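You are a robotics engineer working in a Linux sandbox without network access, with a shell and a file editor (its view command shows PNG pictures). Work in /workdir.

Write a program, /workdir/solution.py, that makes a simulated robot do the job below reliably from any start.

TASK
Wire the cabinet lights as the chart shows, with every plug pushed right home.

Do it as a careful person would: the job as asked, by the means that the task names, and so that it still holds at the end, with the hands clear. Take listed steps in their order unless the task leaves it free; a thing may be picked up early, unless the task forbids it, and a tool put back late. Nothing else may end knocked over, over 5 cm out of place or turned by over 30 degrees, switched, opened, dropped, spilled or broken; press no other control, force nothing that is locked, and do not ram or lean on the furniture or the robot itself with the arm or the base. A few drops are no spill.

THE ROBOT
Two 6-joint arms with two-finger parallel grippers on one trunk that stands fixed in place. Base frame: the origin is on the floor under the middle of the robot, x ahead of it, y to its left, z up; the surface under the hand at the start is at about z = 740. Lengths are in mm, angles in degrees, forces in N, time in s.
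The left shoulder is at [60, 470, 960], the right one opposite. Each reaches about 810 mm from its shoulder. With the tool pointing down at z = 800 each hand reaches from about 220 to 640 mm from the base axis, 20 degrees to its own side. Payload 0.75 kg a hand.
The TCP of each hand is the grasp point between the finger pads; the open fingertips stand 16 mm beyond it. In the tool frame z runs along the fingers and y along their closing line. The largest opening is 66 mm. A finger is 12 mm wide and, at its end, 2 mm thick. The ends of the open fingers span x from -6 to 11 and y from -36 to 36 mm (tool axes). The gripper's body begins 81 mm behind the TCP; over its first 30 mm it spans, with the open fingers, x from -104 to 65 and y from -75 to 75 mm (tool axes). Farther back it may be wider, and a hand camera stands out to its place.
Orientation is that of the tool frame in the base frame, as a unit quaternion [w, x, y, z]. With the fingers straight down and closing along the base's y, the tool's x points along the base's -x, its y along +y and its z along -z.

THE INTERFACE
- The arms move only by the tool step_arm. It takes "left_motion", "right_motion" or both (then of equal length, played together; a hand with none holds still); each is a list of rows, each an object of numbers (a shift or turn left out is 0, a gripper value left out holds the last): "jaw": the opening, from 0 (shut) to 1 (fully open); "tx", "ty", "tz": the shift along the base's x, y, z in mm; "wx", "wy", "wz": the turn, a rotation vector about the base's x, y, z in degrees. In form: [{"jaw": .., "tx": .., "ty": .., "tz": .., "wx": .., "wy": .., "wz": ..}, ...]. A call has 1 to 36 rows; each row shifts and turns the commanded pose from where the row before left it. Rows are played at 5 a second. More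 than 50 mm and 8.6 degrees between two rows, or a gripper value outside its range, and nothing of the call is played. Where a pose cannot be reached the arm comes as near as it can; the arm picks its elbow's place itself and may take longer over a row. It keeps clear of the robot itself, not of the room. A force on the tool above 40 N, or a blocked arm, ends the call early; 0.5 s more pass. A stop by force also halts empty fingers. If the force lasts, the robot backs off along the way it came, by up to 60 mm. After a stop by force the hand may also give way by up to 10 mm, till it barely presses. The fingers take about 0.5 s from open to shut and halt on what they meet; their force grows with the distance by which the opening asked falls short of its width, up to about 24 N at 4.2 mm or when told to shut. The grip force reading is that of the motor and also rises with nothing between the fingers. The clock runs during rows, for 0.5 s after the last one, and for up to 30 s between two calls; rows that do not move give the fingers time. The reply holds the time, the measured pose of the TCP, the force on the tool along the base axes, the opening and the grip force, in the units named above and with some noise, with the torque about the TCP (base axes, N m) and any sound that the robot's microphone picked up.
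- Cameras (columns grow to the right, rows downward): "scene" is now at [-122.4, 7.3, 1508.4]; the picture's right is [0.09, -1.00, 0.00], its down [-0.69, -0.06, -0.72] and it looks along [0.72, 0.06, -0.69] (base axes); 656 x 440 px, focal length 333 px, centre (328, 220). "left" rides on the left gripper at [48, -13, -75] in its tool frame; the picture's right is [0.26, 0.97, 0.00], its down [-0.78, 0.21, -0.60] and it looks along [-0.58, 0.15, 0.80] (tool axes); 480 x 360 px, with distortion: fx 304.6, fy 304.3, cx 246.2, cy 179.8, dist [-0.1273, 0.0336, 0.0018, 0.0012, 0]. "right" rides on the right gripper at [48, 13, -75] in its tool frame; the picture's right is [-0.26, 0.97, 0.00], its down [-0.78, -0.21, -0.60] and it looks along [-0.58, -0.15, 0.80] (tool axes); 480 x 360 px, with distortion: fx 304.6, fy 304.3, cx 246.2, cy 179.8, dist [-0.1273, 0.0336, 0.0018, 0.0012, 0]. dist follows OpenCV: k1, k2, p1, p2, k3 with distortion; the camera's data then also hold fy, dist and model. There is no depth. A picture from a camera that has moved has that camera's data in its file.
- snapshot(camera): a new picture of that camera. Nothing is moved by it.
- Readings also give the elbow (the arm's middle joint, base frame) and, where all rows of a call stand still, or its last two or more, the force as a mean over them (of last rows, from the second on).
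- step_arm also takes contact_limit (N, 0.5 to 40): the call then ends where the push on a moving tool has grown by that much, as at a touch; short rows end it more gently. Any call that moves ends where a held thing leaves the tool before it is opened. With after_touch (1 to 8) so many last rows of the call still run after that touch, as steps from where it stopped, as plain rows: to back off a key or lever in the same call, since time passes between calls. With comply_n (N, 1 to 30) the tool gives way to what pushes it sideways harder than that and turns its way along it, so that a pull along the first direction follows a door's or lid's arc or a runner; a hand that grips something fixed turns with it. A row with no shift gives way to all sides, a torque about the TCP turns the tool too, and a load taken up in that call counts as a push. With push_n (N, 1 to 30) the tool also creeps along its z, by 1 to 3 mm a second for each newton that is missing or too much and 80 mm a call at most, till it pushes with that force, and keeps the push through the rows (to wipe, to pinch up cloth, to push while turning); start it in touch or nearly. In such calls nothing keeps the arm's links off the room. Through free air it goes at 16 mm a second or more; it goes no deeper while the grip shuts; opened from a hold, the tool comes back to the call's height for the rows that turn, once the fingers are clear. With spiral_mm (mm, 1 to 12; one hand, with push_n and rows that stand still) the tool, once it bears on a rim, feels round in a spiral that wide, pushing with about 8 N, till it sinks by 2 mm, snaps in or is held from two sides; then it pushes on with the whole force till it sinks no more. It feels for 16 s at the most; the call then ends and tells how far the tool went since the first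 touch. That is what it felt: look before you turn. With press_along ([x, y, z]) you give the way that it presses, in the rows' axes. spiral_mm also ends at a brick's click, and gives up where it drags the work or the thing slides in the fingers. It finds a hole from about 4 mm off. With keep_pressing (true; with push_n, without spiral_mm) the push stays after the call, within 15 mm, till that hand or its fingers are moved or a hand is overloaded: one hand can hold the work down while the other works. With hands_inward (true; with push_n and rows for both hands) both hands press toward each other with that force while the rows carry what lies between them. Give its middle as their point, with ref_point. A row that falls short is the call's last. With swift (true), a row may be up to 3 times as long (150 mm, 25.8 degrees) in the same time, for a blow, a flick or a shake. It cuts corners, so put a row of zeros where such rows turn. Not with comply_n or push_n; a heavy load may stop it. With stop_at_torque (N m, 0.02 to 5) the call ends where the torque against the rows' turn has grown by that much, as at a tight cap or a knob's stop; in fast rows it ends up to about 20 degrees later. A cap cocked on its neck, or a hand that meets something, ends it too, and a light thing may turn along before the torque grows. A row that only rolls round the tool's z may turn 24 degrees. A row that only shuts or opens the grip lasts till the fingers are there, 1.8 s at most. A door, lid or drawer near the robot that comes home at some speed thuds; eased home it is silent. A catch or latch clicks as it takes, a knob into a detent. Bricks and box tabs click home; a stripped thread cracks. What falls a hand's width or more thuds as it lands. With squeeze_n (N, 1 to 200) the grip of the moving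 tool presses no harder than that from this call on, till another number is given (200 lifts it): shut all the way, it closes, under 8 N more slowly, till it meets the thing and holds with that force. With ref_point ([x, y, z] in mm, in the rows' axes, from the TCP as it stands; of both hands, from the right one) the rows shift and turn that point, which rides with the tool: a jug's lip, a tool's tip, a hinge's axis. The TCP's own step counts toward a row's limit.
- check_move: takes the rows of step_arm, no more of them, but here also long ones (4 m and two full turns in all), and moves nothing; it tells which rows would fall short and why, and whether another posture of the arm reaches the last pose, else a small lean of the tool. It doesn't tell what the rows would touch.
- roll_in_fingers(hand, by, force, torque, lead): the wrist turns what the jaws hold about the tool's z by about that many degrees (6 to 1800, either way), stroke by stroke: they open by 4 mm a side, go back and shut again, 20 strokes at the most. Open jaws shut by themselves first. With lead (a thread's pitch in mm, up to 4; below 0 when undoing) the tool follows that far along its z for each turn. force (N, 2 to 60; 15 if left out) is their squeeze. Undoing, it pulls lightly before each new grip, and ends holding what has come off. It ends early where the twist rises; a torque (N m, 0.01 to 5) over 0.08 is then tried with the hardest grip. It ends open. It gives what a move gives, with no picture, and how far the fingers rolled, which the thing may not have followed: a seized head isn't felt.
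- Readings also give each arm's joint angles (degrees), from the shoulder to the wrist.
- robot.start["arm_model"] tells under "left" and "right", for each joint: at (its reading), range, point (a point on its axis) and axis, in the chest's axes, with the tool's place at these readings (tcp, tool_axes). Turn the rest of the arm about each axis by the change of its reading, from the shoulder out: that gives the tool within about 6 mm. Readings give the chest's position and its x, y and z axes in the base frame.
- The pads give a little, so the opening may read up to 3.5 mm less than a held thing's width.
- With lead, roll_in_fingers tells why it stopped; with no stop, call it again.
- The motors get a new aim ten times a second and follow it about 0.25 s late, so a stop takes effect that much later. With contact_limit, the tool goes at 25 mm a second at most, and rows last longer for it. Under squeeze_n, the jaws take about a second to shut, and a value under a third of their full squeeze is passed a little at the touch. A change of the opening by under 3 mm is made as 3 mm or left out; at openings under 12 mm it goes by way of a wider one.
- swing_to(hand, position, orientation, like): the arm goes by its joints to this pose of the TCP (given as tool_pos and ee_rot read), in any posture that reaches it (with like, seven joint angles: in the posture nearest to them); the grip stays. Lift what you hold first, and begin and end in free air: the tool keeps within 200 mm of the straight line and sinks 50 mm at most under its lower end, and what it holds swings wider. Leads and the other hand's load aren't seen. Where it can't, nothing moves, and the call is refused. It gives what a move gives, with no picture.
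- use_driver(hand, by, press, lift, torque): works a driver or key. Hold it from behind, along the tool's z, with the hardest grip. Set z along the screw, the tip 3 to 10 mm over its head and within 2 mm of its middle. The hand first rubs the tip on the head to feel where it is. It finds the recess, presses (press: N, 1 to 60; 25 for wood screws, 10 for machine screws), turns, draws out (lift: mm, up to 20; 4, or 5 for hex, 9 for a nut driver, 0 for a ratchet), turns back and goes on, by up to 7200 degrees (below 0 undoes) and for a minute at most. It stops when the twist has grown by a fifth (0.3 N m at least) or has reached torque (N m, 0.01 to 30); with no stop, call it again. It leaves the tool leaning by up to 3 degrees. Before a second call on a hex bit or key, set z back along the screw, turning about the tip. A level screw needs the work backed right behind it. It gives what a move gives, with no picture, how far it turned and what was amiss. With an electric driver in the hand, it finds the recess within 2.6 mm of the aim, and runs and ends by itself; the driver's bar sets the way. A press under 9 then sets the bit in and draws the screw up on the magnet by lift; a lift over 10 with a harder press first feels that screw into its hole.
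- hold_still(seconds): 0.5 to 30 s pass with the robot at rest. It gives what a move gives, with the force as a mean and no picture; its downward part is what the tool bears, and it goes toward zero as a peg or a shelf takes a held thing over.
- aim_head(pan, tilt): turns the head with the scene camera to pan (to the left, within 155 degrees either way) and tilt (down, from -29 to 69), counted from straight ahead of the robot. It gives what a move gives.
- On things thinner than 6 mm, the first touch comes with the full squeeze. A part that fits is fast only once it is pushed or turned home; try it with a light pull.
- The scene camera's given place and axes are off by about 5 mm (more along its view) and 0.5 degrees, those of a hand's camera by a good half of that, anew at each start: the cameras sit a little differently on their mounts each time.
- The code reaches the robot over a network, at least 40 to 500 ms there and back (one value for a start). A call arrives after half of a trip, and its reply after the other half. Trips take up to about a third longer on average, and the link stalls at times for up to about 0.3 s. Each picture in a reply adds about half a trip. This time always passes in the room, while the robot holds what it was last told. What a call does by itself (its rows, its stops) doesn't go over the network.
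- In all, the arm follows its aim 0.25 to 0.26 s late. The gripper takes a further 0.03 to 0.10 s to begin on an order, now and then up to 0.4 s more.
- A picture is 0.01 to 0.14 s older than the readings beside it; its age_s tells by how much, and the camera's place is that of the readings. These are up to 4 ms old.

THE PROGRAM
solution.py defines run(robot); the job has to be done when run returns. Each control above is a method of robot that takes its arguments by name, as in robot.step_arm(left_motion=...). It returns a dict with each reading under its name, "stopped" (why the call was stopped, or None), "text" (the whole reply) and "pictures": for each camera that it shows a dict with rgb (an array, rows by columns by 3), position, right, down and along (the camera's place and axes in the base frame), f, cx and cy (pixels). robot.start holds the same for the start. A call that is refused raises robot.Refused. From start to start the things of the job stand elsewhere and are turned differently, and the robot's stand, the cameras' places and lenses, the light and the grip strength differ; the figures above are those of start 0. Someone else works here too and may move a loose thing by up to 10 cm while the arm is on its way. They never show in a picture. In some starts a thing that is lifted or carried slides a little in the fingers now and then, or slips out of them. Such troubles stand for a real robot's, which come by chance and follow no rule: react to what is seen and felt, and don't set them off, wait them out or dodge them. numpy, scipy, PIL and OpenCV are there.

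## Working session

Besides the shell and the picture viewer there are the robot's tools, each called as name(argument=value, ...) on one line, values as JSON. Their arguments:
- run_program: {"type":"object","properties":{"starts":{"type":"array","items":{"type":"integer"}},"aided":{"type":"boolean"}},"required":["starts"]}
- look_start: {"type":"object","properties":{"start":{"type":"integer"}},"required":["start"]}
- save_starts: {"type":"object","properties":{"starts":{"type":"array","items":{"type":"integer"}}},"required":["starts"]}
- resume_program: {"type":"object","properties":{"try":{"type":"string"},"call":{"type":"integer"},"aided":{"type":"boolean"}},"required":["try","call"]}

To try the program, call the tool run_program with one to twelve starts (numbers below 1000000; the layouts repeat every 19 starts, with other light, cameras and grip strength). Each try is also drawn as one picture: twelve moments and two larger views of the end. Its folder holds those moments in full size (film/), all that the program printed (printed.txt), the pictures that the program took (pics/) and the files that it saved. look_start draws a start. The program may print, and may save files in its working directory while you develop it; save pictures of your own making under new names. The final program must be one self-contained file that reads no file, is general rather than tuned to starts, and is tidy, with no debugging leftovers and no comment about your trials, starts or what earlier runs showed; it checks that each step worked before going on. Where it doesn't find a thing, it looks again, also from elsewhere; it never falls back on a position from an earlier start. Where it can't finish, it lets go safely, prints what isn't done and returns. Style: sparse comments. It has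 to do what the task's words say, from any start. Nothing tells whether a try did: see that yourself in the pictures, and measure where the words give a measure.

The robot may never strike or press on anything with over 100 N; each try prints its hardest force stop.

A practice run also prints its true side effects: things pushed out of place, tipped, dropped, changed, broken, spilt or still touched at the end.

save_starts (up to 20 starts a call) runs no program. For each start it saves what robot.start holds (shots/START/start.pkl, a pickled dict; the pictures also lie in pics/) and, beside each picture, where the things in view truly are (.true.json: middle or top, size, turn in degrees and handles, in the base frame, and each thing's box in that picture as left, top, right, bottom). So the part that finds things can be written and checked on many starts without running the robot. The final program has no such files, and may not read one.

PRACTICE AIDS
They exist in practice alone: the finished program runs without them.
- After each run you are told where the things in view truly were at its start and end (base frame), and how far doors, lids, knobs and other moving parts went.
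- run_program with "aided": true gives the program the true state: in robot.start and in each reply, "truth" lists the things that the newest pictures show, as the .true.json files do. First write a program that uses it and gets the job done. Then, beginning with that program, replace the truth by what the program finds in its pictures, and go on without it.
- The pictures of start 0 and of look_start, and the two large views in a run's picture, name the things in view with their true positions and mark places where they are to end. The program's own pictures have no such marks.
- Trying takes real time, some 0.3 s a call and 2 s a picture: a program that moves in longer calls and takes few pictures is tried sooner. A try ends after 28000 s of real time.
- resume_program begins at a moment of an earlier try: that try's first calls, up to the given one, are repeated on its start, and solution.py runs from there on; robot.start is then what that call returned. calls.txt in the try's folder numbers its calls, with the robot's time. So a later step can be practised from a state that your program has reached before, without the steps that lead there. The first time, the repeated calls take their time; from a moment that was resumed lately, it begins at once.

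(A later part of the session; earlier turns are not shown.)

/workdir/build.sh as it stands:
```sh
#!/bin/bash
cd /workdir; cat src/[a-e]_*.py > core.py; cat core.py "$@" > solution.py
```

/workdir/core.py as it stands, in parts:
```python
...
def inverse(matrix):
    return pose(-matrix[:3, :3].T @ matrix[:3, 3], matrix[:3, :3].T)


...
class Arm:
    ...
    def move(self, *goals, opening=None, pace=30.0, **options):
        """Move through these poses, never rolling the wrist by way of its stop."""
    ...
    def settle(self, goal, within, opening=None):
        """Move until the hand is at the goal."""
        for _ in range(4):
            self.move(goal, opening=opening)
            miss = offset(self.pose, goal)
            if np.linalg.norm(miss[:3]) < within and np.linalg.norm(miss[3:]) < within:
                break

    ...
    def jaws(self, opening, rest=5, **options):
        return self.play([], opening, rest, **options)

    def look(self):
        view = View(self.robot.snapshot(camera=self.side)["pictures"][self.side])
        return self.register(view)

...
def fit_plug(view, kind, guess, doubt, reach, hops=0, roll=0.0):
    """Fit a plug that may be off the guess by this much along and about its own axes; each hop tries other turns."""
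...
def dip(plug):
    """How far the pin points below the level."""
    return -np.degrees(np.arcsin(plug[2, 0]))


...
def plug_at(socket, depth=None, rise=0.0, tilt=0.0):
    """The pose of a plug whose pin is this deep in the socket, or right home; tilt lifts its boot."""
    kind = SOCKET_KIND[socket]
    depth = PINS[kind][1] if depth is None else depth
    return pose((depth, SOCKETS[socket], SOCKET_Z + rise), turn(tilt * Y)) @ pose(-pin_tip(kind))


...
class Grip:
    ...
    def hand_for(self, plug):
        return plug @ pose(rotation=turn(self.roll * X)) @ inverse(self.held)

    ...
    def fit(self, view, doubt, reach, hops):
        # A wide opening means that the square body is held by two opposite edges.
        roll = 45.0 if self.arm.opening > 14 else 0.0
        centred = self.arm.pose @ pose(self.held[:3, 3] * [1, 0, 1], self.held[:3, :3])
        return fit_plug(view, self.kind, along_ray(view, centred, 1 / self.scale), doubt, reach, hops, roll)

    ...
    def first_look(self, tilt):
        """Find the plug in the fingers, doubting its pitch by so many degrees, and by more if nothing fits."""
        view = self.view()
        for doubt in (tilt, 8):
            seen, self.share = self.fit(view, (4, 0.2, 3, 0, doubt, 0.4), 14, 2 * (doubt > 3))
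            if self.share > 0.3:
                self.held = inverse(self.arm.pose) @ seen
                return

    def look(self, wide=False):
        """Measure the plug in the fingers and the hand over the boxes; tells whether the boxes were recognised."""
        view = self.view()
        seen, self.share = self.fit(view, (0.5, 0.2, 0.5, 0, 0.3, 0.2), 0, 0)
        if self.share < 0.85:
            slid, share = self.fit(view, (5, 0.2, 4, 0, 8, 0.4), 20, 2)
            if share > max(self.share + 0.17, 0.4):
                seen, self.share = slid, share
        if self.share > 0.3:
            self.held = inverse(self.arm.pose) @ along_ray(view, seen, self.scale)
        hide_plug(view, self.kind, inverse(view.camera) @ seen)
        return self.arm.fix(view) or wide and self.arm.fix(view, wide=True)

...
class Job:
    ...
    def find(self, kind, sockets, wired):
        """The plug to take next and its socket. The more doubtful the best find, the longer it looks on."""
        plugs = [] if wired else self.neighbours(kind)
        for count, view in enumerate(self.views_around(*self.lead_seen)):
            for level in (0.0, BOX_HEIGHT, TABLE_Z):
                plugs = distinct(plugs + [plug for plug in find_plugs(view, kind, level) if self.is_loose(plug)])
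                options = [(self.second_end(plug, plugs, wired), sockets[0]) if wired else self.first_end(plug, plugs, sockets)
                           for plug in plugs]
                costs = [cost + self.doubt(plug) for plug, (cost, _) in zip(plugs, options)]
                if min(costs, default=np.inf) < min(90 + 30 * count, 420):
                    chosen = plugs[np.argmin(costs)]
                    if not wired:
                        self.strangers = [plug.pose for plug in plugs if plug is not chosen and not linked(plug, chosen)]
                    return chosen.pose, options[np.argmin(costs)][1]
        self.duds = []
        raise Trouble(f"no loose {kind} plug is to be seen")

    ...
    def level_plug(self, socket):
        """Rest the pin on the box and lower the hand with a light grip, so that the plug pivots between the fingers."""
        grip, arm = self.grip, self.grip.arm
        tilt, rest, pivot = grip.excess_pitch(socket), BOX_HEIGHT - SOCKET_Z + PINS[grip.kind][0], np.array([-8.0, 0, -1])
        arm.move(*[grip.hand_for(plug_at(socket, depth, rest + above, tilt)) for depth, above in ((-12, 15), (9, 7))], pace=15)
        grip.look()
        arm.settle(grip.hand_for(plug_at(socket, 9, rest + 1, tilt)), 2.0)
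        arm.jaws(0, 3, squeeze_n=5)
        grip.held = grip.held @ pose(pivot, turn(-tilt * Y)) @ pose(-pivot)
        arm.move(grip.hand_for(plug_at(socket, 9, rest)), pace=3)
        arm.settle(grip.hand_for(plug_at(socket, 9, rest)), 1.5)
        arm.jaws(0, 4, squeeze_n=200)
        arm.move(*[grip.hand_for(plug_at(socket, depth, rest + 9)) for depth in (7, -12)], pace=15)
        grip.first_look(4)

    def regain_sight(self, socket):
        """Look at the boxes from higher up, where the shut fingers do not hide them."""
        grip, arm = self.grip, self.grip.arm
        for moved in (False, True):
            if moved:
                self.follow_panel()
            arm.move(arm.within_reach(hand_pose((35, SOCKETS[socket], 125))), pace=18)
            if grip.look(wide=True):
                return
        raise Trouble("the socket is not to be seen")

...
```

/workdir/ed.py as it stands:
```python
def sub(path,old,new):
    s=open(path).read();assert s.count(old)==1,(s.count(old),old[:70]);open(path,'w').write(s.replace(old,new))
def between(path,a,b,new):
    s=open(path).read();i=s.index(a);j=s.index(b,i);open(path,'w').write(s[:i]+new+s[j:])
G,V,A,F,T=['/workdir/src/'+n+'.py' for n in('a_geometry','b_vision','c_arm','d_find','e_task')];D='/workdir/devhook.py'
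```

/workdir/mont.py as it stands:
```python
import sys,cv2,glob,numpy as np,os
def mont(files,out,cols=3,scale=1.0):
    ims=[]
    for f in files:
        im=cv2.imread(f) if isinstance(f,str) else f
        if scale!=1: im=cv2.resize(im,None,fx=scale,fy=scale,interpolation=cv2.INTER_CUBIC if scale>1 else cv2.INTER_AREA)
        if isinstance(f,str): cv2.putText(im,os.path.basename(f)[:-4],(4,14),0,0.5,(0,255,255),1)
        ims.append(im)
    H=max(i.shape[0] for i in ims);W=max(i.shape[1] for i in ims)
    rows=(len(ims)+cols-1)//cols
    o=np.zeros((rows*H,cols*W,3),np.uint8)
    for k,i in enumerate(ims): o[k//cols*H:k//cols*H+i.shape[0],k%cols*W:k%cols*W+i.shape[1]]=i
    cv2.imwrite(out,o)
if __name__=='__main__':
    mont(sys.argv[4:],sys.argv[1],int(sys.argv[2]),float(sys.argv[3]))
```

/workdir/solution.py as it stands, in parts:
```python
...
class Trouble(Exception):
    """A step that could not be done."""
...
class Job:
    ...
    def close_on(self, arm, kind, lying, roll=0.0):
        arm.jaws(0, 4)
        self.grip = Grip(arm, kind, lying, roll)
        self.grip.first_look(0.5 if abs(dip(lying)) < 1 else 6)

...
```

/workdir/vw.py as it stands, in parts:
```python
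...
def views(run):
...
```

```bash
cd /workdir && for f in runs/031_*/trace.txt; do grep -v "fix\|fit\|settle" $f | grep -B1 "LEVEL" | grep -v "^--" | sed 's/held \[[^]]*\]//' | cut -c1-125 | paste - - | awk '{$1=$1};1' | sed 's/| err \[[^]]*\]//g' | cut -c1-190; done
cat > e9.py <<'E'
from ed import *
between(T,"        arm.move(*[grip.hand_for(plug_at(socket, depth, rest + above, tilt))","        arm.jaws(0, 3, squeeze_n=5)",'''        arm.move(*[grip.hand_for(plug_at(socket, depth, rest + 32, tilt)) for depth in (-14, 10)], pace=15)
        for above in (14, 6, 1):
            grip.look()
            arm.settle(grip.hand_for(plug_at(socket, 10, rest + above, tilt)), 2.5)
''')
between(T,"        arm.move(grip.hand_for(plug_at(socket, 9, rest)), pace=3)","    def regain_sight",'''        arm.move(grip.hand_for(plug_at(socket, 10, rest)), pace=3)
        arm.settle(grip.hand_for(plug_at(socket, 10, rest)), 1.5)
        arm.jaws(0, 4, squeeze_n=200)
        arm.move(*[grip.hand_for(plug_at(socket, depth, rest + 14)) for depth in (7, -14)], pace=15)
        grip.first_look(4)

''')
between(T,"        for doubt in (tilt, 8):","    def look(self, wide",'''        fits = [self.fit(view, (4, 0.2, 3, 0, tilt, 0.4), 14, 2 * (tilt > 3))]
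        if fits[0][1] < 0.45:
            fits += [self.fit(view, (spread, 0.2, spread, 0, 2 * spread, 0.4), 16, 3) for spread in (4, 9)]
        seen, self.share = max(fits, key=lambda fit: max(fit[1], 0.15) + 0.15 * (fit is fits[0]))
        if self.share > 0.3:
            self.held = inverse(self.arm.pose) @ seen

''')
sub(T,"                    if not wired:\n                        self.strangers","                    if not wired and not self.strangers:\n                        self.strangers")
E
python e9.py && ./build.sh devhook.py && cat > t15.py <<'E'
from vw import *
import core,sys
for run,calls in (('031_start180',(325,531,341,308)),('031_start184',(449,662)),('031_start188',(440,481,423,466))):
    V=views(run)
    for c in calls:
        W=[w for w in V if w[0]==c and w[1]=='fit']
        if not W: continue
        n,tag,kind,(g,P,sh),v=W[0];v=v()
        out=[fit_plug(v,kind,g,(s,0.2,s,0,2*s,0.4),16,3,45.*(c in(481,466))) for s in (4,9)]
        print(run,c,'first %.2f d%.0f'%(sh,dip(P)),*['%.2f d%.0f'%(s,dip(p)) for p,s in out])
E
python t15.py
```

```text
[150 258] look True 0.96 tip [ 13.7 -26.7 52.9] h-0 d20  true d19 [158 270] LEVEL - p1 share 0.91 [-3.1 -0.2 9.4] [-57.9 -21.7 28.1] h-1 d-3  true d-4
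[271 455] look True 0.54 tip [ 0.2 -60.1 16.3] h-1 d37  true d23 [282 472] LEVEL - p7 share 0.88 [-2.9 0.1 10.6] [-45.3 -61.1 25.9] h0 d-4  true d-5
[332 552] look True 0.13 tip [14.5 62.1 45.8] h0 d33  true d31 [343 569] LEVEL - p5 share 0.70 [-5.5 0. 12.3] [-40.6 59.2 31.5] h0 d1  true d1
[149 252] look True 0.93 tip [ 12.2 -28.8 57.5] h-0 d14  true d13 [156 262] LEVEL - p1 share 0.84 [-1.8 -0. 9.7] [-58.4 -20.7 27.1] h-1 d-2  true d-3
[312 510] look True 0.87 tip [ -0.3 -58.3 13. ] h-1 d38  true d36 [325 529] LEVEL - p15 share 0.35 [ 6.1 -0.2 8.7] [-53.5 -59.1 30.1] h-0 d7  true d54
[332 538] look True 0.59 tip [ 8.6 -58.6 34.8] h0 d33  true d32 [341 551] LEVEL - p-4 share 0.88 [7.4 0. 4. ] [-45.6 -60.3 21.7] h0 d-8  true d-8
[521 850] look True 0.67 tip [ 17.2 -57.8 41.4] h1 d47  true d33 [531 866] LEVEL - p-8 share 0.19 [-24.8 -0.1 22.4] [-34.5 -60.6 34.1] h-0 d0  true d46
[613 1010] look True 0.73 tip [ 9.4 -91.8 49.6] h1 d19  true d18 [623 1025] LEVEL - p4 share 0.80 [-4.1 0. 10.9] [-39.2 -93.7 28.3] h0 d0  true d0
[437 610] look True 0.51 tip [-1.5 64.6 14.5] h1 d34  true d17 [449 626] LEVEL - p16 share 0.24 [-5.2 0. 8.6] [-39.6 60.7 27.6] h-0 d1  true d48
[654 898] look True 0.48 tip [ 15.9 -87.3 53.7] h1 d35  true d33 [662 908] LEVEL - p3 share 0.78 [-8.3 -0. 12. ] [-36.4 -97.1 22.6] h-0 d-0  true d-3
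[414 632] look True 0.59 tip [ 11.1 -210.2 23.9] h-1 d29  true d28 [427 649] LEVEL - p9 share 0.95 [-7.2 -0.1 12.4] [ -40.4 -211.7 30.6] h0 d6  true d4
[427 703] look True 0.82 tip [ -1.3 -90.6 17.4] h1 d32  true d30 [440 722] LEVEL - p5 share 0.12 [-5.1 -0.1 11.9] [-41.7 -88.5 26.8] h0 d1  true d53
[470 791] look True 0.42 tip [ 1. -89.4 22.5] h0 d17  true d26 [481 807] LEVEL - p-2 share 0.08 [-0.6 0.1 9.8] [-39.7 -89. 27.5] h-0 d1  true d64
[488 816] look True 0.67 tip [ 6.8 -92.8 39.5] h-1 d15  true d13 [501 833] LEVEL - p-9 share 0.84 [13.1 -0. 7.4] [-43. -87.8 23. ] h0 d-12  true d-18
[677 1221] look True 0.76 tip [ 7. -88.3 51.6] h1 d18  true d17 [688 1237] LEVEL - p-3 share 0.72 [-3.7 0.1 8.9] [-38.7 -90.5 36.1] h-4 d-11  true d-11
031_start180 325 first 0.18 d-4 0.21 d4 0.09 d9
031_start180 531 first 0.21 d-0 0.23 d7 0.27 d27
031_start180 341 first 0.88 d-8 0.89 d-8 0.88 d-9
031_start180 308 first 0.87 d2 0.87 d2 0.87 d2
031_start184 449 first 0.13 d-2 0.27 d14 0.16 d-9
031_start184 662 first 0.78 d-0 0.79 d-0 0.75 d-0
031_start188 440 first 0.11 d3 0.23 d-1 0.20 d-10
031_start188 481 first 0.03 d2 0.13 d2 0.13 d5
031_start188 423 first 0.36 d1 0.75 d3 0.73 d2
031_start188 466 first 0.26 d32 0.26 d32 0.28 d33
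```

```bash
cd /workdir && cat > e10.py <<'E'
from ed import *
between(T,"        fits = [self.fit(view, (4, 0.2, 3","        if self.share > 0.3:\n            self.held = inverse(self.arm.pose) @ seen",'''        seen, self.share = self.fit(view, (4, 0.2, 3, 0, tilt, 0.4), 14, 2 * (tilt > 3))
        if self.share < 0.45:
            turned, share = self.fit(view, (4, 0.2, 4, 0, 8, 0.4), 16, 3)
            if share > max(self.share + 0.15, 0.3):
                seen, self.share = turned, share
''')
sub(T,'''        grip.first_look(4)

''','''        grip.first_look(4)
        if grip.share < 0.3:
            raise Trouble("the plug is not seen to lie level in the fingers")

''')
E
python e10.py && ./build.sh && cat > unused.py <<'E'
import ast,collections,builtins
src=open('solution.py').read();t=ast.parse(src)
loads=collections.Counter()
for n in ast.walk(t):
    if isinstance(n,ast.Name) and isinstance(n.ctx,ast.Load): loads[n.id]+=1
    if isinstance(n,ast.Attribute) and isinstance(n.ctx,ast.Load): loads[n.attr]+=1
defined=set(dir(builtins))
for n in ast.walk(t):
    if isinstance(n,(ast.FunctionDef,ast.ClassDef)):
        defined.add(n.name)
        if not loads[n.name]: print('unused def',n.name)
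    if isinstance(n,ast.Name) and isinstance(n.ctx,ast.Store):
        defined.add(n.id)
        if not loads[n.id] and n.id!='_': print('unused name',n.id,n.lineno)
    if isinstance(n,ast.Attribute) and isinstance(n.ctx,ast.Store) and not loads[n.attr]: print('unused attr',n.attr)
    if isinstance(n,ast.arg): defined.add(n.arg)
    if isinstance(n,ast.alias): defined.add(n.asname or n.name)
    if isinstance(n,ast.ExceptHandler) and n.name: defined.add(n.name)
    if isinstance(n,ast.FunctionDef):
        L={m.id for m in ast.walk(n) if isinstance(m,ast.Name) and isinstance(m.ctx,ast.Load)}
        for m in ast.walk(n):
            if isinstance(m,ast.Name) and isinstance(m.ctx,ast.Store) and m.id not in L and m.id!='_': print('unused local',n.name,m.id)
            if isinstance(m,ast.arg) and m.arg not in L and m.arg not in('self','_'): print('unused arg',n.name,m.arg)
for n in ast.walk(t):
    if isinstance(n,ast.Name) and n.id not in defined: print('UNDEFINED',n.id)
print(len(src.split('\n')),max(map(len,src.split('\n'))))
E
python unused.py; grep -n "#" solution.py | cut -c1-170; sed -n '/def lay_out/,/def regain_sight/p' solution.py
```

```text
unused def run
unused def __init__
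unused def __init__
unused def __init__
unused def __init__
unused def __init__
1713 138
13:# name: middle, width, colour
132:# Points on an object's edges. tint is the direction of the colour step going inward (zero: any step).
354:# A plug's outline as it shows, less the mirroring edges: body length, width and rounding, pin radius and reach.
421:# In N: the hardest push on a plug, and the greatest reading that stays clear of the stop on force.
423:JOINT_STIFFNESS = np.array([170, 900, 800, 75, 160, 40])  # N m per radian
425:# The wrist's distance from the shoulder: what is planned with, and what is never passed.
427:# The robot's own trunk in the base frame, with a margin.
445:        # Errors of the readings: six joint offsets, then a pose error that wanders as the arm moves.
449:        # Each joint stays put until its aim is a band away; slack is where the aim stands within that band.
452:        # The force that friction alone reads as while the hand goes forward.
454:        # popped: some plug other than the one being shoved was heard to come loose.
910:# The lean of the fingers against a plug: the best one, and the greatest that still shows its pin and socket.
912:# The hand that holds the panel keeps this far from the other one, and this near to the panel's middle.
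1066:    # Shadows and cables spoil the outline sooner than the colour, which puts a plug some 3 mm too deep.
1124:        # A wide opening means that the square body is held by two opposite edges.
1170:        # Where the lead in hand was last known to be, and where its plug has been set down.
1172:        # Where the other leads' plugs lie, and finds that proved false.
1243:        # The loop lies flat if the two ends do not cross, and the first one is best led away from the other.
1259:        # Behind the boxes, part of the cable is used up by its turn at the socket.
1376:        # Dragging it to the left, where the leads are gone already, makes the plug trail out straight.
1390:            # Hoisting draws the cable out from between the boxes; coming in low from behind rolls the loop out ahead.
1392:        # Passing on the outside of its own cable leaves that hooked toward the other socket, without a twist.
1531:            # An overload ends the other hand's pressure, and the arm backs off by itself.
    def lay_out(self, wired):
        """Pinch a half-wired lead where it lies on a box, and lay its loose end out in the open behind the boxes."""
        across = (SOCKETS[wired] + self.lead_seen[1]) / 2
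        arm = self.nearer_arm(across + 50)
        for x, pitch in ((-20, -22), (0, 0), (-75, -22)):
            cable = cable_over_boxes(self.overlook(arm, x, across, pitch), SOCKET_KIND[wired], plug_at(wired))
            if len(cable):
                break
        else:
            raise Trouble("the cable is not seen to lie on a box")
        (x, y, _), way = cable[-1], cable[-1] - cable[-4]
        hand = hand_pose((x, y, BOX_HEIGHT + HEEL[2]), 0, np.degrees(np.arctan2(way[1], way[0])))
        arm.travel(pose(45 * Z) @ hand, CLEAR_Z, opening=40)
        arm.fix(arm.look())
        arm.settle(pose(6 * Z) @ hand, 2.0)
        for force in (3, 6):
            arm.press(-Z, force, 6)
        arm.jaws(0, 7, squeeze_n=6)
        # Dragging it to the left, where the leads are gone already, makes the plug trail out straight.
        boot, length, left = boot_end(plug_at(wired)), 4 * len(cable) - 20, min(y + 140, PANEL_Y[1] - 30)
        spans = np.array([(x, y, 90), (x + 60, y, 70), (x + 60, (y + left) / 2, 55), (x + 50, left, 50)]) - boot
        try:
            arm.move(*[hand_pose(boot + span * min(1, length / np.linalg.norm(span))) for span in spans], pace=12)
        finally:
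            arm.jaws(25, 3, squeeze_n=200)
        self.release(arm)
        self.lead_seen, self.duds = np.array([2 * BOX_DEPTH, (y + left) / 2]), []

    def route(self, socket, partner):
        """Places for the held plug on its way over the boxes, such that its cable comes to lie flat before them."""
        (x, y, _), goal, other = self.grip.pose[:3, 3], SOCKETS[socket], SOCKETS[partner]
        if partner in self.filled:
            # Hoisting draws the cable out from between the boxes; coming in low from behind rolls the loop out ahead.
            return [(30, 0.6 * other + 0.4 * goal, HOIST_Z), (135 - 0.5 * abs(goal - other), goal, 55), (20, goal, 46)]
        # Passing on the outside of its own cable leaves that hooked toward the other socket, without a twist.
        side = np.sign(goal - other)
        outside = side * max(side * y + 60, side * goal)
        return [(max(x - 40, BOX_DEPTH), outside, CARRY_Z), (10, outside, CARRY_Z)]

    def carry_over(self, socket):
        """Bring the held plug over the boxes, to hover before its socket."""
        grip, arm = self.grip, self.grip.arm
        tilt = grip.excess_pitch(socket)
        hover = grip.hand_for(plug_at(socket, -12, 34, tilt))
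        if grip.pose[0, 3] > -30:
            places = [grip.hand_for(pose(place)) for place in self.route(socket, PARTNER[socket])]
            lifted = nudged(arm.pose, np.r_[-10, 0, 45, 0, 0, 0])
            arm.move(*[arm.within_reach(hand, REACH + 4) for hand in [lifted] + places], hover, pace=18)
        else:
            arm.travel(hover, CARRY_Z, pace=18)
        if not grip.look():
            self.regain_sight(socket)
            arm.travel(hover, CARRY_Z, pace=18)

    def line_up(self, socket):
        """Bring the held plug level before its socket."""
        grip, share = self.grip, self.grip.share
        for attempt in range(5):
            if grip.excess_pitch(socket) > 2 and attempt < 3:
                self.level_plug(socket)
            elif grip.is_deep and grip.aim_at(socket):
                grip.arm.settle(grip.hand_for(plug_at(socket, -12)), 2.5)
                grip.look()
                if abs(dip(grip.pose)) < 5 and max(share, grip.share) > 0.3:
                    return
        raise Trouble("the plug lies askew in the fingers")

    def level_plug(self, socket):
        """Rest the pin on the box and lower the hand with a light grip, so that the plug pivots between the fingers."""
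        grip, arm = self.grip, self.grip.arm
        tilt, rest, pivot = grip.excess_pitch(socket), BOX_HEIGHT - SOCKET_Z + PINS[grip.kind][0], np.array([-8.0, 0, -1])
        arm.move(*[grip.hand_for(plug_at(socket, depth, rest + 32, tilt)) for depth in (-14, 10)], pace=15)
        for above in (14, 6, 1):
            grip.look()
            arm.settle(grip.hand_for(plug_at(socket, 10, rest + above, tilt)), 2.5)
        arm.jaws(0, 3, squeeze_n=5)
        grip.held = grip.held @ pose(pivot, turn(-tilt * Y)) @ pose(-pivot)
        arm.move(grip.hand_for(plug_at(socket, 10, rest)), pace=3)
        arm.settle(grip.hand_for(plug_at(socket, 10, rest)), 1.5)
        arm.jaws(0, 4, squeeze_n=200)
        arm.move(*[grip.hand_for(plug_at(socket, depth, rest + 14)) for depth in (7, -14)], pace=15)
        grip.first_look(4)
        if grip.share < 0.3:
            raise Trouble("the plug is not seen to lie level in the fingers")

    def regain_sight(self, socket):
```

```bash
cd /workdir && python - <<'E'
from ed import *
sub(T,"        arm.jaws(0, 4)\n        self.grip = Grip","        arm.jaws(0, 4, squeeze_n=200)\n        self.grip = Grip")
E
./build.sh && python -c "import solution" && rm -rf src_v10 && cp -r src src_v10 && md5sum solution.py && tail -12 solution.py
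```

```text
caefea9ce361173edb4f4ceed4559cff  solution.py
            self.attempt(self.park, arm)


def run(robot):
    try:
        job = Job(robot)
    except Trouble as trouble:
        print("Nothing is wired:", trouble)
        return
    job.wire()
    missing = [socket for socket in SOCKETS if socket not in job.home]
    print("Not plugged home: " + ", ".join(missing) if missing else "All plugs are home.")
```

run_program(starts=[190,192,193,195,196,199,200,201,203,204,207,208])

```text
start 190: the program ran to its end; ended at 928 s after 678 calls; force stops 1, the hardest at 40 N; side effects: none; picture: runs/032_start190/film.png
truly, at the start (base frame, mm): black lead middle [463.0, 350.0, 761.0]; black plug middle [562.0, 390.0, 764.0], turned -90.0 degrees; black plug middle [562.0, 310.0, 764.0], turned -90.0 degrees; black lead middle [463.0, 205.0, 761.0]; black plug middle [562.0, 245.0, 764.0], turned -90.0 degrees; black plug middle [562.0, 165.0, 764.0], turned -90.0 degrees; white lead middle [463.0, 60.0, 761.0]; white plug middle [554.0, 100.0, 764.0], turned -90.0 degrees; white plug middle [554.0, 20.0, 764.0], turned -90.0 degrees; white lead middle [463.0, -85.0, 761.0]; white plug middle [554.0, -45.0, 764.0], turned -90.0 degrees; white plug middle [554.0, -125.0, 764.0], turned -90.0 degrees; white lead middle [463.0, -230.0, 761.0]; white plug middle [554.0, -190.0, 764.0], turned -90.0 degrees; white plug middle [554.0, -270.0, 764.0], turned -90.0 degrees; light panel middle [403.0, 60.0, 762.0], turned -90.0 degrees
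truly, at the end (base frame, mm): black lead middle [307.0, 271.0, 790.0]; black plug middle [339.0, 321.0, 771.0], turned 90.0 degrees; black plug middle [338.0, 242.0, 771.0], turned -90.0 degrees; black lead middle [244.0, 133.0, 763.0]; black plug middle [339.0, 208.0, 771.0], turned -90.0 degrees; black plug middle [338.0, 47.0, 771.0], turned -90.0 degrees; white lead middle [276.0, 74.0, 792.0]; white plug middle [330.0, 131.0, 771.0], turned -90.0 degrees; white plug middle [330.0, 13.0, 771.0], turned -90.0 degrees; white lead middle [268.0, -93.0, 776.0]; white plug middle [330.0, -22.0, 771.0], turned -85.0 degrees; white plug middle [330.0, -139.0, 771.0], turned -90.0 degrees; white lead middle [247.0, -153.0, 768.0]; white plug middle [330.0, -56.0, 771.0], turned -90.0 degrees; white plug middle [330.0, -239.0, 771.0], turned -91.0 degrees; rubber mallet middle [590.0, -523.0, 889.0], turned 90.0 degrees
All plugs are home.

start 192: the program ran to its end; ended at 792 s after 611 calls; force stops 0; side effects: none; picture: runs/032_start192/film.png
truly, at the start (base frame, mm): black lead middle [413.0, 350.0, 761.0]; black plug middle [512.0, 390.0, 764.0], turned -90.0 degrees; black plug middle [512.0, 310.0, 764.0], turned -90.0 degrees; black lead middle [413.0, 205.0, 761.0]; black plug middle [512.0, 245.0, 764.0], turned -90.0 degrees; black plug middle [512.0, 165.0, 764.0], turned -90.0 degrees; white lead middle [413.0, 60.0, 761.0]; white plug middle [504.0, 100.0, 764.0], turned -90.0 degrees; white plug middle [504.0, 20.0, 764.0], turned -90.0 degrees; white lead middle [413.0, -85.0, 761.0]; white plug middle [504.0, -45.0, 764.0], turned -90.0 degrees; white plug middle [504.0, -125.0, 764.0], turned -90.0 degrees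; white lead middle [413.0, -230.0, 761.0]; white plug middle [504.0, -190.0, 764.0], turned -90.0 degrees; white plug middle [504.0, -270.0, 764.0], turned -90.0 degrees; light panel middle [353.0, 60.0, 762.0], turned -90.0 degrees
truly, at the end (base frame, mm): black lead middle [270.0, 281.0, 786.0]; black plug middle [287.0, 321.0, 771.0], turned 90.0 degrees; black plug middle [288.0, 243.0, 771.0], turned -90.0 degrees; black lead middle [195.0, 137.0, 763.0]; black plug middle [288.0, 209.0, 771.0], turned -90.0 degrees; black plug middle [288.0, 47.0, 771.0], turned -90.0 degrees; white lead middle [231.0, 76.0, 794.0]; white plug middle [280.0, 131.0, 771.0], turned -90.0 degrees; white plug middle [280.0, 13.0, 771.0], turned -90.0 degrees; white lead middle [221.0, -118.0, 767.0]; white plug middle [280.0, -21.0, 771.0], turned -91.0 degrees; white plug middle [279.0, -140.0, 771.0], turned -89.0 degrees; white lead middle [263.0, -143.0, 776.0]; white plug middle [280.0, -55.0, 772.0], turned -90.0 degrees; white plug middle [280.0, -239.0, 771.0], turned 90.0 degrees; rubber mallet middle [540.0, -523.0, 889.0], turned 90.0 degrees
All plugs are home.

start 193: the program ran to its end; ended at 1020 s after 668 calls; force stops 1, the hardest at 40 N; side effects: none; picture: runs/032_start193/film.png
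truly, at the start (base frame, mm): black lead middle [413.0, 250.0, 761.0]; black plug middle [512.0, 290.0, 764.0], turned -90.0 degrees; black plug middle [512.0, 210.0, 764.0], turned -90.0 degrees; black lead middle [413.0, 105.0, 761.0]; black plug middle [512.0, 145.0, 764.0], turned -90.0 degrees; black plug middle [512.0, 65.0, 764.0], turned -90.0 degrees; white lead middle [413.0, -40.0, 761.0]; white plug middle [504.0, 0.0, 764.0], turned -90.0 degrees; white plug middle [504.0, -80.0, 764.0], turned -90.0 degrees; white lead middle [413.0, -185.0, 761.0]; white plug middle [504.0, -145.0, 764.0], turned -90.0 degrees; white plug middle [504.0, -225.0, 764.0], turned -90.0 degrees; white lead middle [413.0, -330.0, 761.0]; white plug middle [504.0, -290.0, 764.0], turned -90.0 degrees; white plug middle [504.0, -370.0, 764.0], turned -90.0 degrees; light panel middle [353.0, -40.0, 762.0], turned -90.0 degrees
truly, at the end (base frame, mm): black lead middle [192.0, 194.0, 763.0]; black plug middle [289.0, 220.0, 771.0], turned -90.0 degrees; black plug middle [289.0, 142.0, 771.0], turned -90.0 degrees; black lead middle [255.0, 20.0, 783.0]; black plug middle [289.0, 108.0, 771.0], turned 90.0 degrees; black plug middle [288.0, -54.0, 771.0], turned -90.0 degrees; white lead middle [259.0, -19.0, 775.0]; white plug middle [281.0, 30.0, 771.0], turned -91.0 degrees; white plug middle [281.0, -88.0, 771.0], turned 90.0 degrees; white lead middle [213.0, -148.0, 765.0]; white plug middle [281.0, -122.0, 771.0], turned -91.0 degrees; white plug middle [281.0, -240.0, 771.0], turned -90.0 degrees; white lead middle [197.0, -251.0, 764.0]; white plug middle [281.0, -156.0, 771.0], turned -89.0 degrees; white plug middle [280.0, -340.0, 771.0], turned -91.0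 degrees; orange t-shirt middle [387.0, 498.0, 784.0], its own corners (two of the hem, then the upper outer ends) [[379.0, 592.0, 743.0], [406.0, 488.0, 742.0], [259.0, 579.0, 752.0], [447.0, 567.0, 741.0]], the middle of its top edge [356.0, 388.0, 745.0], 12% lying open
All plugs are home.

start 195: the program ran to its end; ended at 903 s after 656 calls; force stops 0; side effects: none; picture: runs/032_start195/film.png
truly, at the start (base frame, mm): black lead middle [413.0, 300.0, 761.0]; black plug middle [512.0, 340.0, 764.0], turned -90.0 degrees; black plug middle [512.0, 260.0, 764.0], turned -90.0 degrees; black lead middle [413.0, 155.0, 761.0]; black plug middle [512.0, 195.0, 764.0], turned -90.0 degrees; black plug middle [512.0, 115.0, 764.0], turned -90.0 degrees; white lead middle [413.0, 10.0, 761.0]; white plug middle [504.0, 50.0, 764.0], turned -90.0 degrees; white plug middle [504.0, -30.0, 764.0], turned -90.0 degrees; white lead middle [413.0, -135.0, 761.0]; white plug middle [504.0, -95.0, 764.0], turned -90.0 degrees; white plug middle [504.0, -175.0, 764.0], turned -90.0 degrees; white lead middle [413.0, -280.0, 761.0]; white plug middle [504.0, -240.0, 764.0], turned -90.0 degrees; white plug middle [504.0, -320.0, 764.0], turned -90.0 degrees; light panel middle [353.0, 10.0, 762.0], turned -90.0 degrees
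truly, at the end (base frame, mm): black lead middle [256.0, 221.0, 789.0]; black plug middle [289.0, 270.0, 771.0], turned 90.0 degrees; black plug middle [289.0, 192.0, 771.0], turned -90.0 degrees; black lead middle [196.0, 85.0, 763.0]; black plug middle [289.0, 158.0, 771.0], turned -90.0 degrees; black plug middle [289.0, -4.0, 771.0], turned -90.0 degrees; white lead middle [273.0, 4.0, 780.0]; white plug middle [280.0, 80.0, 771.0], turned 90.0 degrees; white plug middle [281.0, -38.0, 771.0], turned -90.0 degrees; white lead middle [190.0, -134.0, 763.0]; white plug middle [281.0, -72.0, 771.0], turned -90.0 degrees; white plug middle [279.0, -190.0, 771.0], turned -90.0 degrees; white lead middle [266.0, -192.0, 780.0]; white plug middle [281.0, -106.0, 771.0], turned -90.0 degrees; white plug middle [279.0, -290.0, 771.0], turned 90.0 degrees; rubber mallet middle [540.0, -573.0, 889.0], turned 90.0 degrees
the plug is not where it was
All plugs are home.

start 196: the program ran to its end; ended at 1006 s after 724 calls; force stops 2, the hardest at 40 N; side effects: none; picture: runs/032_start196/film.png
truly, at the start (base frame, mm): black lead middle [502.0, 263.0, 761.0]; black plug middle [601.0, 304.0, 764.0], turned -90.0 degrees; black plug middle [601.0, 224.0, 764.0], turned -90.0 degrees; black lead middle [503.0, 118.0, 761.0]; black plug middle [601.0, 159.0, 764.0], turned -90.0 degrees; black plug middle [602.0, 79.0, 764.0], turned -90.0 degrees; white lead middle [503.0, -27.0, 761.0]; white plug middle [595.0, -66.0, 764.0], turned -90.0 degrees; white lead middle [504.0, -172.0, 761.0]; white plug middle [595.0, -131.0, 764.0], turned -90.0 degrees; white plug middle [595.0, -211.0, 764.0], turned -90.0 degrees; white lead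 middle [505.0, -317.0, 761.0]; white plug middle [596.0, -276.0, 764.0], turned -90.0 degrees; white plug middle [596.0, -356.0, 764.0], turned -90.0 degrees; orange t-shirt middle [488.0, 498.0, 784.0], its own corners (two of the hem, then the upper outer ends) [[480.0, 592.0, 743.0], [506.0, 488.0, 742.0], [359.0, 579.0, 752.0], [547.0, 567.0, 741.0]], the middle of its top edge [456.0, 388.0, 745.0], 12% lying open; light panel middle [443.0, -27.0, 762.0], turned -90.0 degrees
truly, at the end (base frame, mm): black lead middle [344.0, 182.0, 789.0]; black plug middle [378.0, 232.0, 771.0], turned 90.0 degrees; black plug middle [377.0, 154.0, 771.0], turned -90.0 degrees; black lead middle [291.0, 60.0, 763.0]; black plug middle [378.0, 120.0, 771.0], turned -90.0 degrees; black plug middle [379.0, -42.0, 771.0], turned -90.0 degrees; white lead middle [347.0, -31.0, 790.0]; white plug middle [371.0, 42.0, 771.0], turned 90.0 degrees; white plug middle [371.0, -76.0, 771.0], turned -90.0 degrees; white lead middle [317.0, -153.0, 775.0]; white plug middle [370.0, -110.0, 771.0], turned -90.0 degrees; white plug middle [372.0, -228.0, 771.0], turned -100.0 degrees; white lead middle [289.0, -240.0, 767.0]; white plug middle [371.0, -144.0, 771.0], turned -89.0 degrees; white plug middle [372.0, -328.0, 771.0], turned -90.0 degrees; orange t-shirt middle [488.0, 498.0, 784.0], its own corners (two of the hem, then the upper outer ends) [[480.0, 592.0, 743.0], [506.0, 488.0, 742.0], [359.0, 579.0, 752.0], [547.0, 567.0, 741.0]], the middle of its top edge [456.0, 388.0, 745.0], 12% lying open
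the plug is not where it was
All plugs are home.

start 199: the program ran to its end; ended at 1092 s after 705 calls; force stops 0; side effects: none; picture: runs/032_start199/film.png
truly, at the start (base frame, mm): black lead middle [513.0, 300.0, 761.0]; black plug middle [612.0, 340.0, 764.0], turned -90.0 degrees; black plug middle [612.0, 260.0, 764.0], turned -90.0 degrees; black lead middle [513.0, 155.0, 761.0]; black plug middle [612.0, 195.0, 764.0], turned -90.0 degrees; black plug middle [612.0, 115.0, 764.0], turned -90.0 degrees; white lead middle [513.0, 10.0, 761.0]; white plug middle [604.0, 50.0, 764.0], turned -90.0 degrees; white plug middle [604.0, -30.0, 764.0], turned -90.0 degrees; white lead middle [513.0, -135.0, 761.0]; white plug middle [604.0, -95.0, 764.0], turned -90.0 degrees; white plug middle [604.0, -175.0, 764.0], turned -90.0 degrees; white lead middle [513.0, -280.0, 761.0]; white plug middle [604.0, -240.0, 764.0], turned -90.0 degrees; white plug middle [604.0, -320.0, 764.0], turned -90.0 degrees; orange t-shirt middle [488.0, 548.0, 784.0], its own corners (two of the hem, then the upper outer ends) [[480.0, 642.0, 743.0], [506.0, 538.0, 742.0], [359.0, 629.0, 752.0], [547.0, 617.0, 741.0]], the middle of its top edge [456.0, 438.0, 745.0], 12% lying open
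truly, at the end (base frame, mm): black lead middle [357.0, 221.0, 788.0]; black plug middle [387.0, 271.0, 771.0], turned 90.0 degrees; black plug middle [388.0, 192.0, 771.0], turned -90.0 degrees; black lead middle [299.0, 97.0, 764.0]; black plug middle [388.0, 159.0, 771.0], turned -90.0 degrees; black plug middle [388.0, -4.0, 771.0], turned -90.0 degrees; white lead middle [351.0, 8.0, 799.0]; white plug middle [380.0, 80.0, 771.0], turned 90.0 degrees; white plug middle [380.0, -37.0, 771.0], turned -90.0 degrees; white lead middle [342.0, -149.0, 771.0]; white plug middle [379.0, -71.0, 771.0], turned -75.0 degrees; white plug middle [377.0, -190.0, 771.0], turned -89.0 degrees; white lead middle [296.0, -200.0, 766.0]; white plug middle [380.0, -106.0, 771.0], turned -90.0 degrees; white plug middle [379.0, -289.0, 771.0], turned -90.0 degrees; orange t-shirt middle [488.0, 548.0, 784.0], its own corners (two of the hem, then the upper outer ends) [[480.0, 642.0, 743.0], [506.0, 538.0, 742.0], [359.0, 629.0, 752.0], [547.0, 617.0, 741.0]], the middle of its top edge [456.0, 438.0, 745.0], 12% lying open
the left hand was stopped on its way
the left hand was stopped on its way
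the cable is not seen to lie on a box
the left hand was stopped on its way
All plugs are home.

start 200: the program ran to its end; ended at 953 s after 687 calls; force stops 0; side effects: none; picture: runs/032_start200/film.png
truly, at the start (base frame, mm): black lead middle [463.0, 400.0, 761.0]; black plug middle [562.0, 440.0, 764.0], turned -90.0 degrees; black plug middle [562.0, 360.0, 764.0], turned -90.0 degrees; black lead middle [463.0, 255.0, 761.0]; black plug middle [562.0, 295.0, 764.0], turned -90.0 degrees; black plug middle [562.0, 215.0, 764.0], turned -90.0 degrees; white lead middle [463.0, 110.0, 761.0]; white plug middle [554.0, 150.0, 764.0], turned -90.0 degrees; white plug middle [554.0, 70.0, 764.0], turned -90.0 degrees; white lead middle [463.0, -35.0, 761.0]; white plug middle [554.0, 5.0, 764.0], turned -90.0 degrees; white plug middle [554.0, -75.0, 764.0], turned -90.0 degrees; white lead middle [463.0, -180.0, 761.0]; white plug middle [554.0, -140.0, 764.0], turned -90.0 degrees; white plug middle [554.0, -220.0, 764.0], turned -90.0 degrees; light panel middle [403.0, 110.0, 762.0], turned -90.0 degrees
truly, at the end (base frame, mm): black lead middle [305.0, 322.0, 789.0]; black plug middle [338.0, 371.0, 771.0], turned 90.0 degrees; black plug middle [338.0, 293.0, 771.0], turned -90.0 degrees; black lead middle [305.0, 167.0, 775.0]; black plug middle [337.0, 259.0, 771.0], turned 90.0 degrees; black plug middle [338.0, 97.0, 771.0], turned -90.0 degrees; white lead middle [323.0, 127.0, 796.0]; white plug middle [331.0, 181.0, 771.0], turned -90.0 degrees; white plug middle [330.0, 63.0, 771.0], turned 90.0 degrees; white lead middle [315.0, -53.0, 789.0]; white plug middle [330.0, 29.0, 771.0], turned 90.0 degrees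; white plug middle [330.0, -89.0, 771.0], turned -90.0 degrees; white lead middle [293.0, -110.0, 768.0]; white plug middle [329.0, -189.0, 772.0], turned -90.0 degrees; rubber mallet middle [590.0, -473.0, 889.0], turned 90.0 degrees; orange t-shirt middle [438.0, 648.0, 784.0], its own corners (two of the hem, then the upper outer ends) [[430.0, 742.0, 743.0], [456.0, 638.0, 742.0], [309.0, 729.0, 752.0], [497.0, 717.0, 741.0]], the middle of its top edge [406.0, 538.0, 745.0], 12% lying open
All plugs are home.

start 201: the program ran to its end; ended at 996 s after 660 calls; force stops 0; side effects: none; picture: runs/032_start201/film.png
truly, at the start (base frame, mm): black lead middle [463.0, 300.0, 761.0]; black plug middle [562.0, 340.0, 764.0], turned -90.0 degrees; black plug middle [562.0, 260.0, 764.0], turned -90.0 degrees; black lead middle [463.0, 155.0, 761.0]; black plug middle [562.0, 195.0, 764.0], turned -90.0 degrees; black plug middle [562.0, 115.0, 764.0], turned -90.0 degrees; white lead middle [463.0, 10.0, 761.0]; white plug middle [554.0, 50.0, 764.0], turned -90.0 degrees; white plug middle [554.0, -30.0, 764.0], turned -90.0 degrees; white lead middle [463.0, -135.0, 761.0]; white plug middle [554.0, -95.0, 764.0], turned -90.0 degrees; white plug middle [554.0, -175.0, 764.0], turned -90.0 degrees; white lead middle [463.0, -280.0, 761.0]; white plug middle [554.0, -240.0, 764.0], turned -90.0 degrees; white plug middle [554.0, -320.0, 764.0], turned -90.0 degrees; light panel middle [403.0, 10.0, 762.0], turned -90.0 degrees
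truly, at the end (base frame, mm): black lead middle [305.0, 221.0, 789.0]; black plug middle [338.0, 271.0, 771.0], turned 90.0 degrees; black plug middle [338.0, 193.0, 771.0], turned -90.0 degrees; black lead middle [251.0, 98.0, 763.0]; black plug middle [339.0, 159.0, 771.0], turned -90.0 degrees; black plug middle [339.0, -3.0, 771.0], turned -90.0 degrees; white lead middle [277.0, 12.0, 789.0]; white plug middle [330.0, 81.0, 771.0], turned -90.0 degrees; white plug middle [330.0, -37.0, 772.0], turned -90.0 degrees; white lead middle [280.0, -114.0, 792.0]; white plug middle [330.0, -71.0, 771.0], turned -90.0 degrees; white plug middle [329.0, -189.0, 771.0], turned -91.0 degrees; white lead middle [308.0, -187.0, 774.0]; white plug middle [330.0, -105.0, 771.0], turned -90.0 degrees; white plug middle [329.0, -289.0, 771.0], turned 90.0 degrees; orange t-shirt middle [438.0, 548.0, 784.0], its own corners (two of the hem, then the upper outer ends) [[430.0, 642.0, 743.0], [456.0, 538.0, 742.0], [309.0, 629.0, 752.0], [497.0, 617.0, 741.0]], the middle of its top edge [406.0, 438.0, 745.0], 12% lying open
All plugs are home.

start 203: the program ran to its end; ended at 1294 s after 821 calls; force stops 4, the hardest at 40 N; side effects: none; picture: runs/032_start203/film.png
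truly, at the start (base frame, mm): black lead middle [513.0, 350.0, 761.0]; black plug middle [612.0, 390.0, 764.0], turned -90.0 degrees; black plug middle [612.0, 310.0, 764.0], turned -90.0 degrees; black lead middle [513.0, 205.0, 761.0]; black plug middle [612.0, 245.0, 764.0], turned -90.0 degrees; black plug middle [612.0, 165.0, 764.0], turned -90.0 degrees; white lead middle [513.0, 60.0, 761.0]; white plug middle [604.0, 100.0, 764.0], turned -90.0 degrees; white plug middle [604.0, 20.0, 764.0], turned -90.0 degrees; white lead middle [513.0, -85.0, 761.0]; white plug middle [604.0, -45.0, 764.0], turned -90.0 degrees; white plug middle [604.0, -125.0, 764.0], turned -90.0 degrees; white lead middle [513.0, -230.0, 761.0]; white plug middle [604.0, -190.0, 764.0], turned -90.0 degrees; white plug middle [604.0, -270.0, 764.0], turned -90.0 degrees; light panel middle [453.0, 60.0, 762.0], turned -90.0 degrees
truly, at the end (base frame, mm): black lead middle [357.0, 272.0, 789.0]; black plug middle [390.0, 321.0, 771.0], turned 90.0 degrees; black plug middle [390.0, 243.0, 771.0], turned -90.0 degrees; black lead middle [303.0, 149.0, 763.0]; black plug middle [390.0, 209.0, 771.0], turned -90.0 degrees; black plug middle [388.0, 47.0, 771.0], turned -90.0 degrees; white lead middle [306.0, 55.0, 764.0]; white plug middle [381.0, 132.0, 771.0], turned -91.0 degrees; white plug middle [378.0, 13.0, 771.0], turned -90.0 degrees; white lead middle [293.0, -98.0, 763.0]; white plug middle [381.0, -21.0, 771.0], turned -90.0 degrees; white plug middle [380.0, -139.0, 771.0], turned -90.0 degrees; white lead middle [303.0, -164.0, 765.0]; white plug middle [381.0, -55.0, 771.0], turned -90.0 degrees; white plug middle [380.0, -239.0, 771.0], turned -90.0 degrees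; orange t-shirt middle [488.0, 598.0, 784.0], its own corners (two of the hem, then the upper outer ends) [[480.0, 692.0, 743.0], [506.0, 588.0, 742.0], [359.0, 679.0, 752.0], [547.0, 667.0, 741.0]], the middle of its top edge [456.0, 488.0, 745.0], 12% lying open
the plug is not where it was
the right hand was stopped on its way
All plugs are home.

start 204: the program ran to its end; ended at 878 s after 694 calls; force stops 1, the hardest at 40 N; side effects: none; picture: runs/032_start204/film.png
truly, at the start (base frame, mm): black lead middle [510.0, 421.0, 761.0]; black plug middle [609.0, 460.0, 764.0], turned -90.0 degrees; black plug middle [609.0, 380.0, 764.0], turned -90.0 degrees; black lead middle [509.0, 276.0, 761.0]; black plug middle [608.0, 315.0, 764.0], turned -90.0 degrees; black plug middle [608.0, 235.0, 764.0], turned -90.0 degrees; white lead middle [508.0, 131.0, 761.0]; white plug middle [600.0, 170.0, 764.0], turned -90.0 degrees; white lead middle [508.0, -14.0, 761.0]; white lead middle [507.0, -159.0, 761.0]; light panel middle [448.0, 131.0, 762.0], turned -90.0 degrees; rubber mallet middle [640.0, -473.0, 889.0], turned 90.0 degrees
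truly, at the end (base frame, mm): black lead middle [352.0, 343.0, 788.0]; black plug middle [385.0, 392.0, 771.0], turned 90.0 degrees; black plug middle [384.0, 314.0, 771.0], turned -90.0 degrees; black lead middle [289.0, 204.0, 763.0]; black plug middle [384.0, 280.0, 771.0], turned -90.0 degrees; black plug middle [383.0, 118.0, 771.0], turned -90.0 degrees; white lead middle [323.0, 146.0, 792.0]; white plug middle [376.0, 202.0, 771.0], turned -90.0 degrees; white plug middle [375.0, 84.0, 771.0], turned -91.0 degrees; white lead middle [298.0, -14.0, 767.0]; white plug middle [373.0, -68.0, 771.0], turned 90.0 degrees; white plug middle [375.0, 50.0, 771.0], turned -89.0 degrees; white lead middle [293.0, -89.0, 765.0]; white plug middle [374.0, 16.0, 771.0], turned -90.0 degrees; white plug middle [373.0, -168.0, 771.0], turned -90.0 degrees; rubber mallet middle [640.0, -473.0, 889.0], turned 90.0 degrees
the plug lies askew in the fingers
All plugs are home.

start 207: the program ran to its end; ended at 909 s after 630 calls; force stops 0; side effects: none; picture: runs/032_start207/film.png
truly, at the start (base frame, mm): black lead middle [513.0, 450.0, 761.0]; black plug middle [612.0, 490.0, 764.0], turned -90.0 degrees; black plug middle [612.0, 410.0, 764.0], turned -90.0 degrees; black lead middle [513.0, 305.0, 761.0]; black plug middle [612.0, 345.0, 764.0], turned -90.0 degrees; black plug middle [612.0, 265.0, 764.0], turned -90.0 degrees; white lead middle [513.0, 160.0, 761.0]; white plug middle [604.0, 200.0, 764.0], turned -90.0 degrees; white lead middle [513.0, 15.0, 761.0]; white plug middle [604.0, -25.0, 764.0], turned -90.0 degrees; white lead middle [513.0, -130.0, 761.0]; white plug middle [604.0, -90.0, 764.0], turned -90.0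 degrees; white plug middle [604.0, -170.0, 764.0], turned -90.0 degrees; light panel middle [453.0, 160.0, 762.0], turned -90.0 degrees; rubber mallet middle [640.0, -423.0, 889.0], turned 90.0 degrees; wiring chart middle [760.0, 160.0, 873.0], turned -90.0 degrees
truly, at the end (base frame, mm): black lead middle [356.0, 372.0, 789.0]; black plug middle [388.0, 422.0, 771.0], turned 90.0 degrees; black plug middle [389.0, 344.0, 771.0], turned -90.0 degrees; black lead middle [356.0, 218.0, 775.0]; black plug middle [388.0, 310.0, 771.0], turned 90.0 degrees; black plug middle [388.0, 148.0, 771.0], turned -90.0 degrees; white lead middle [379.0, 154.0, 779.0]; white plug middle [381.0, 232.0, 771.0], turned 90.0 degrees; white plug middle [379.0, 114.0, 771.0], turned -90.0 degrees; white lead middle [363.0, -6.0, 774.0]; white plug middle [379.0, 79.0, 771.0], turned 91.0 degrees; white plug middle [380.0, -38.0, 771.0], turned -90.0 degrees; white lead middle [299.0, -60.0, 763.0]; white plug middle [379.0, 46.0, 771.0], turned -90.0 degrees; white plug middle [380.0, -138.0, 771.0], turned -90.0 degrees; light panel middle [455.0, 162.0, 762.0], turned -90.0 degrees
the plug is not where it was
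All plugs are home.

start 208: the program ran to its end; ended at 1613 s after 972 calls; force stops 7, the hardest at 44 N; side effects: none; picture: runs/032_start208/film.png
truly, at the start (base frame, mm): black lead middle [513.0, 450.0, 761.0]; black plug middle [612.0, 490.0, 764.0], turned -90.0 degrees; black plug middle [612.0, 410.0, 764.0], turned -90.0 degrees; black lead middle [513.0, 305.0, 761.0]; black plug middle [612.0, 345.0, 764.0], turned -90.0 degrees; black plug middle [612.0, 265.0, 764.0], turned -90.0 degrees; white lead middle [513.0, 160.0, 761.0]; white plug middle [604.0, 200.0, 764.0], turned -90.0 degrees; white plug middle [604.0, 120.0, 764.0], turned -90.0 degrees; white lead middle [513.0, 15.0, 761.0]; white plug middle [604.0, 55.0, 764.0], turned -90.0 degrees; white plug middle [604.0, -25.0, 764.0], turned -90.0 degrees; white lead middle [513.0, -130.0, 761.0]; white plug middle [604.0, -90.0, 764.0], turned -90.0 degrees; white plug middle [604.0, -170.0, 764.0], turned -90.0 degrees; light panel middle [453.0, 160.0, 762.0], turned -90.0 degrees
truly, at the end (base frame, mm): black lead middle [358.0, 373.0, 790.0]; black plug middle [392.0, 422.0, 771.0], turned 90.0 degrees; black plug middle [391.0, 344.0, 771.0], turned -90.0 degrees; black lead middle [297.0, 233.0, 764.0]; black plug middle [391.0, 310.0, 771.0], turned -90.0 degrees; black plug middle [391.0, 148.0, 771.0], turned -90.0 degrees; white lead middle [328.0, 174.0, 791.0]; white plug middle [383.0, 233.0, 771.0], turned -90.0 degrees; white plug middle [382.0, 115.0, 771.0], turned -90.0 degrees; white lead middle [350.0, 35.0, 796.0]; white plug middle [382.0, 81.0, 771.0], turned -90.0 degrees; white plug middle [381.0, -38.0, 771.0], turned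 91.0 degrees; white lead middle [320.0, -48.0, 767.0]; white plug middle [382.0, 47.0, 771.0], turned -91.0 degrees; white plug middle [380.0, -138.0, 771.0], turned -90.0 degrees; rubber mallet middle [640.0, -423.0, 889.0], turned 90.0 degrees
the plug does not stay in its socket
the right hand was stopped on its way
All plugs are home.
```

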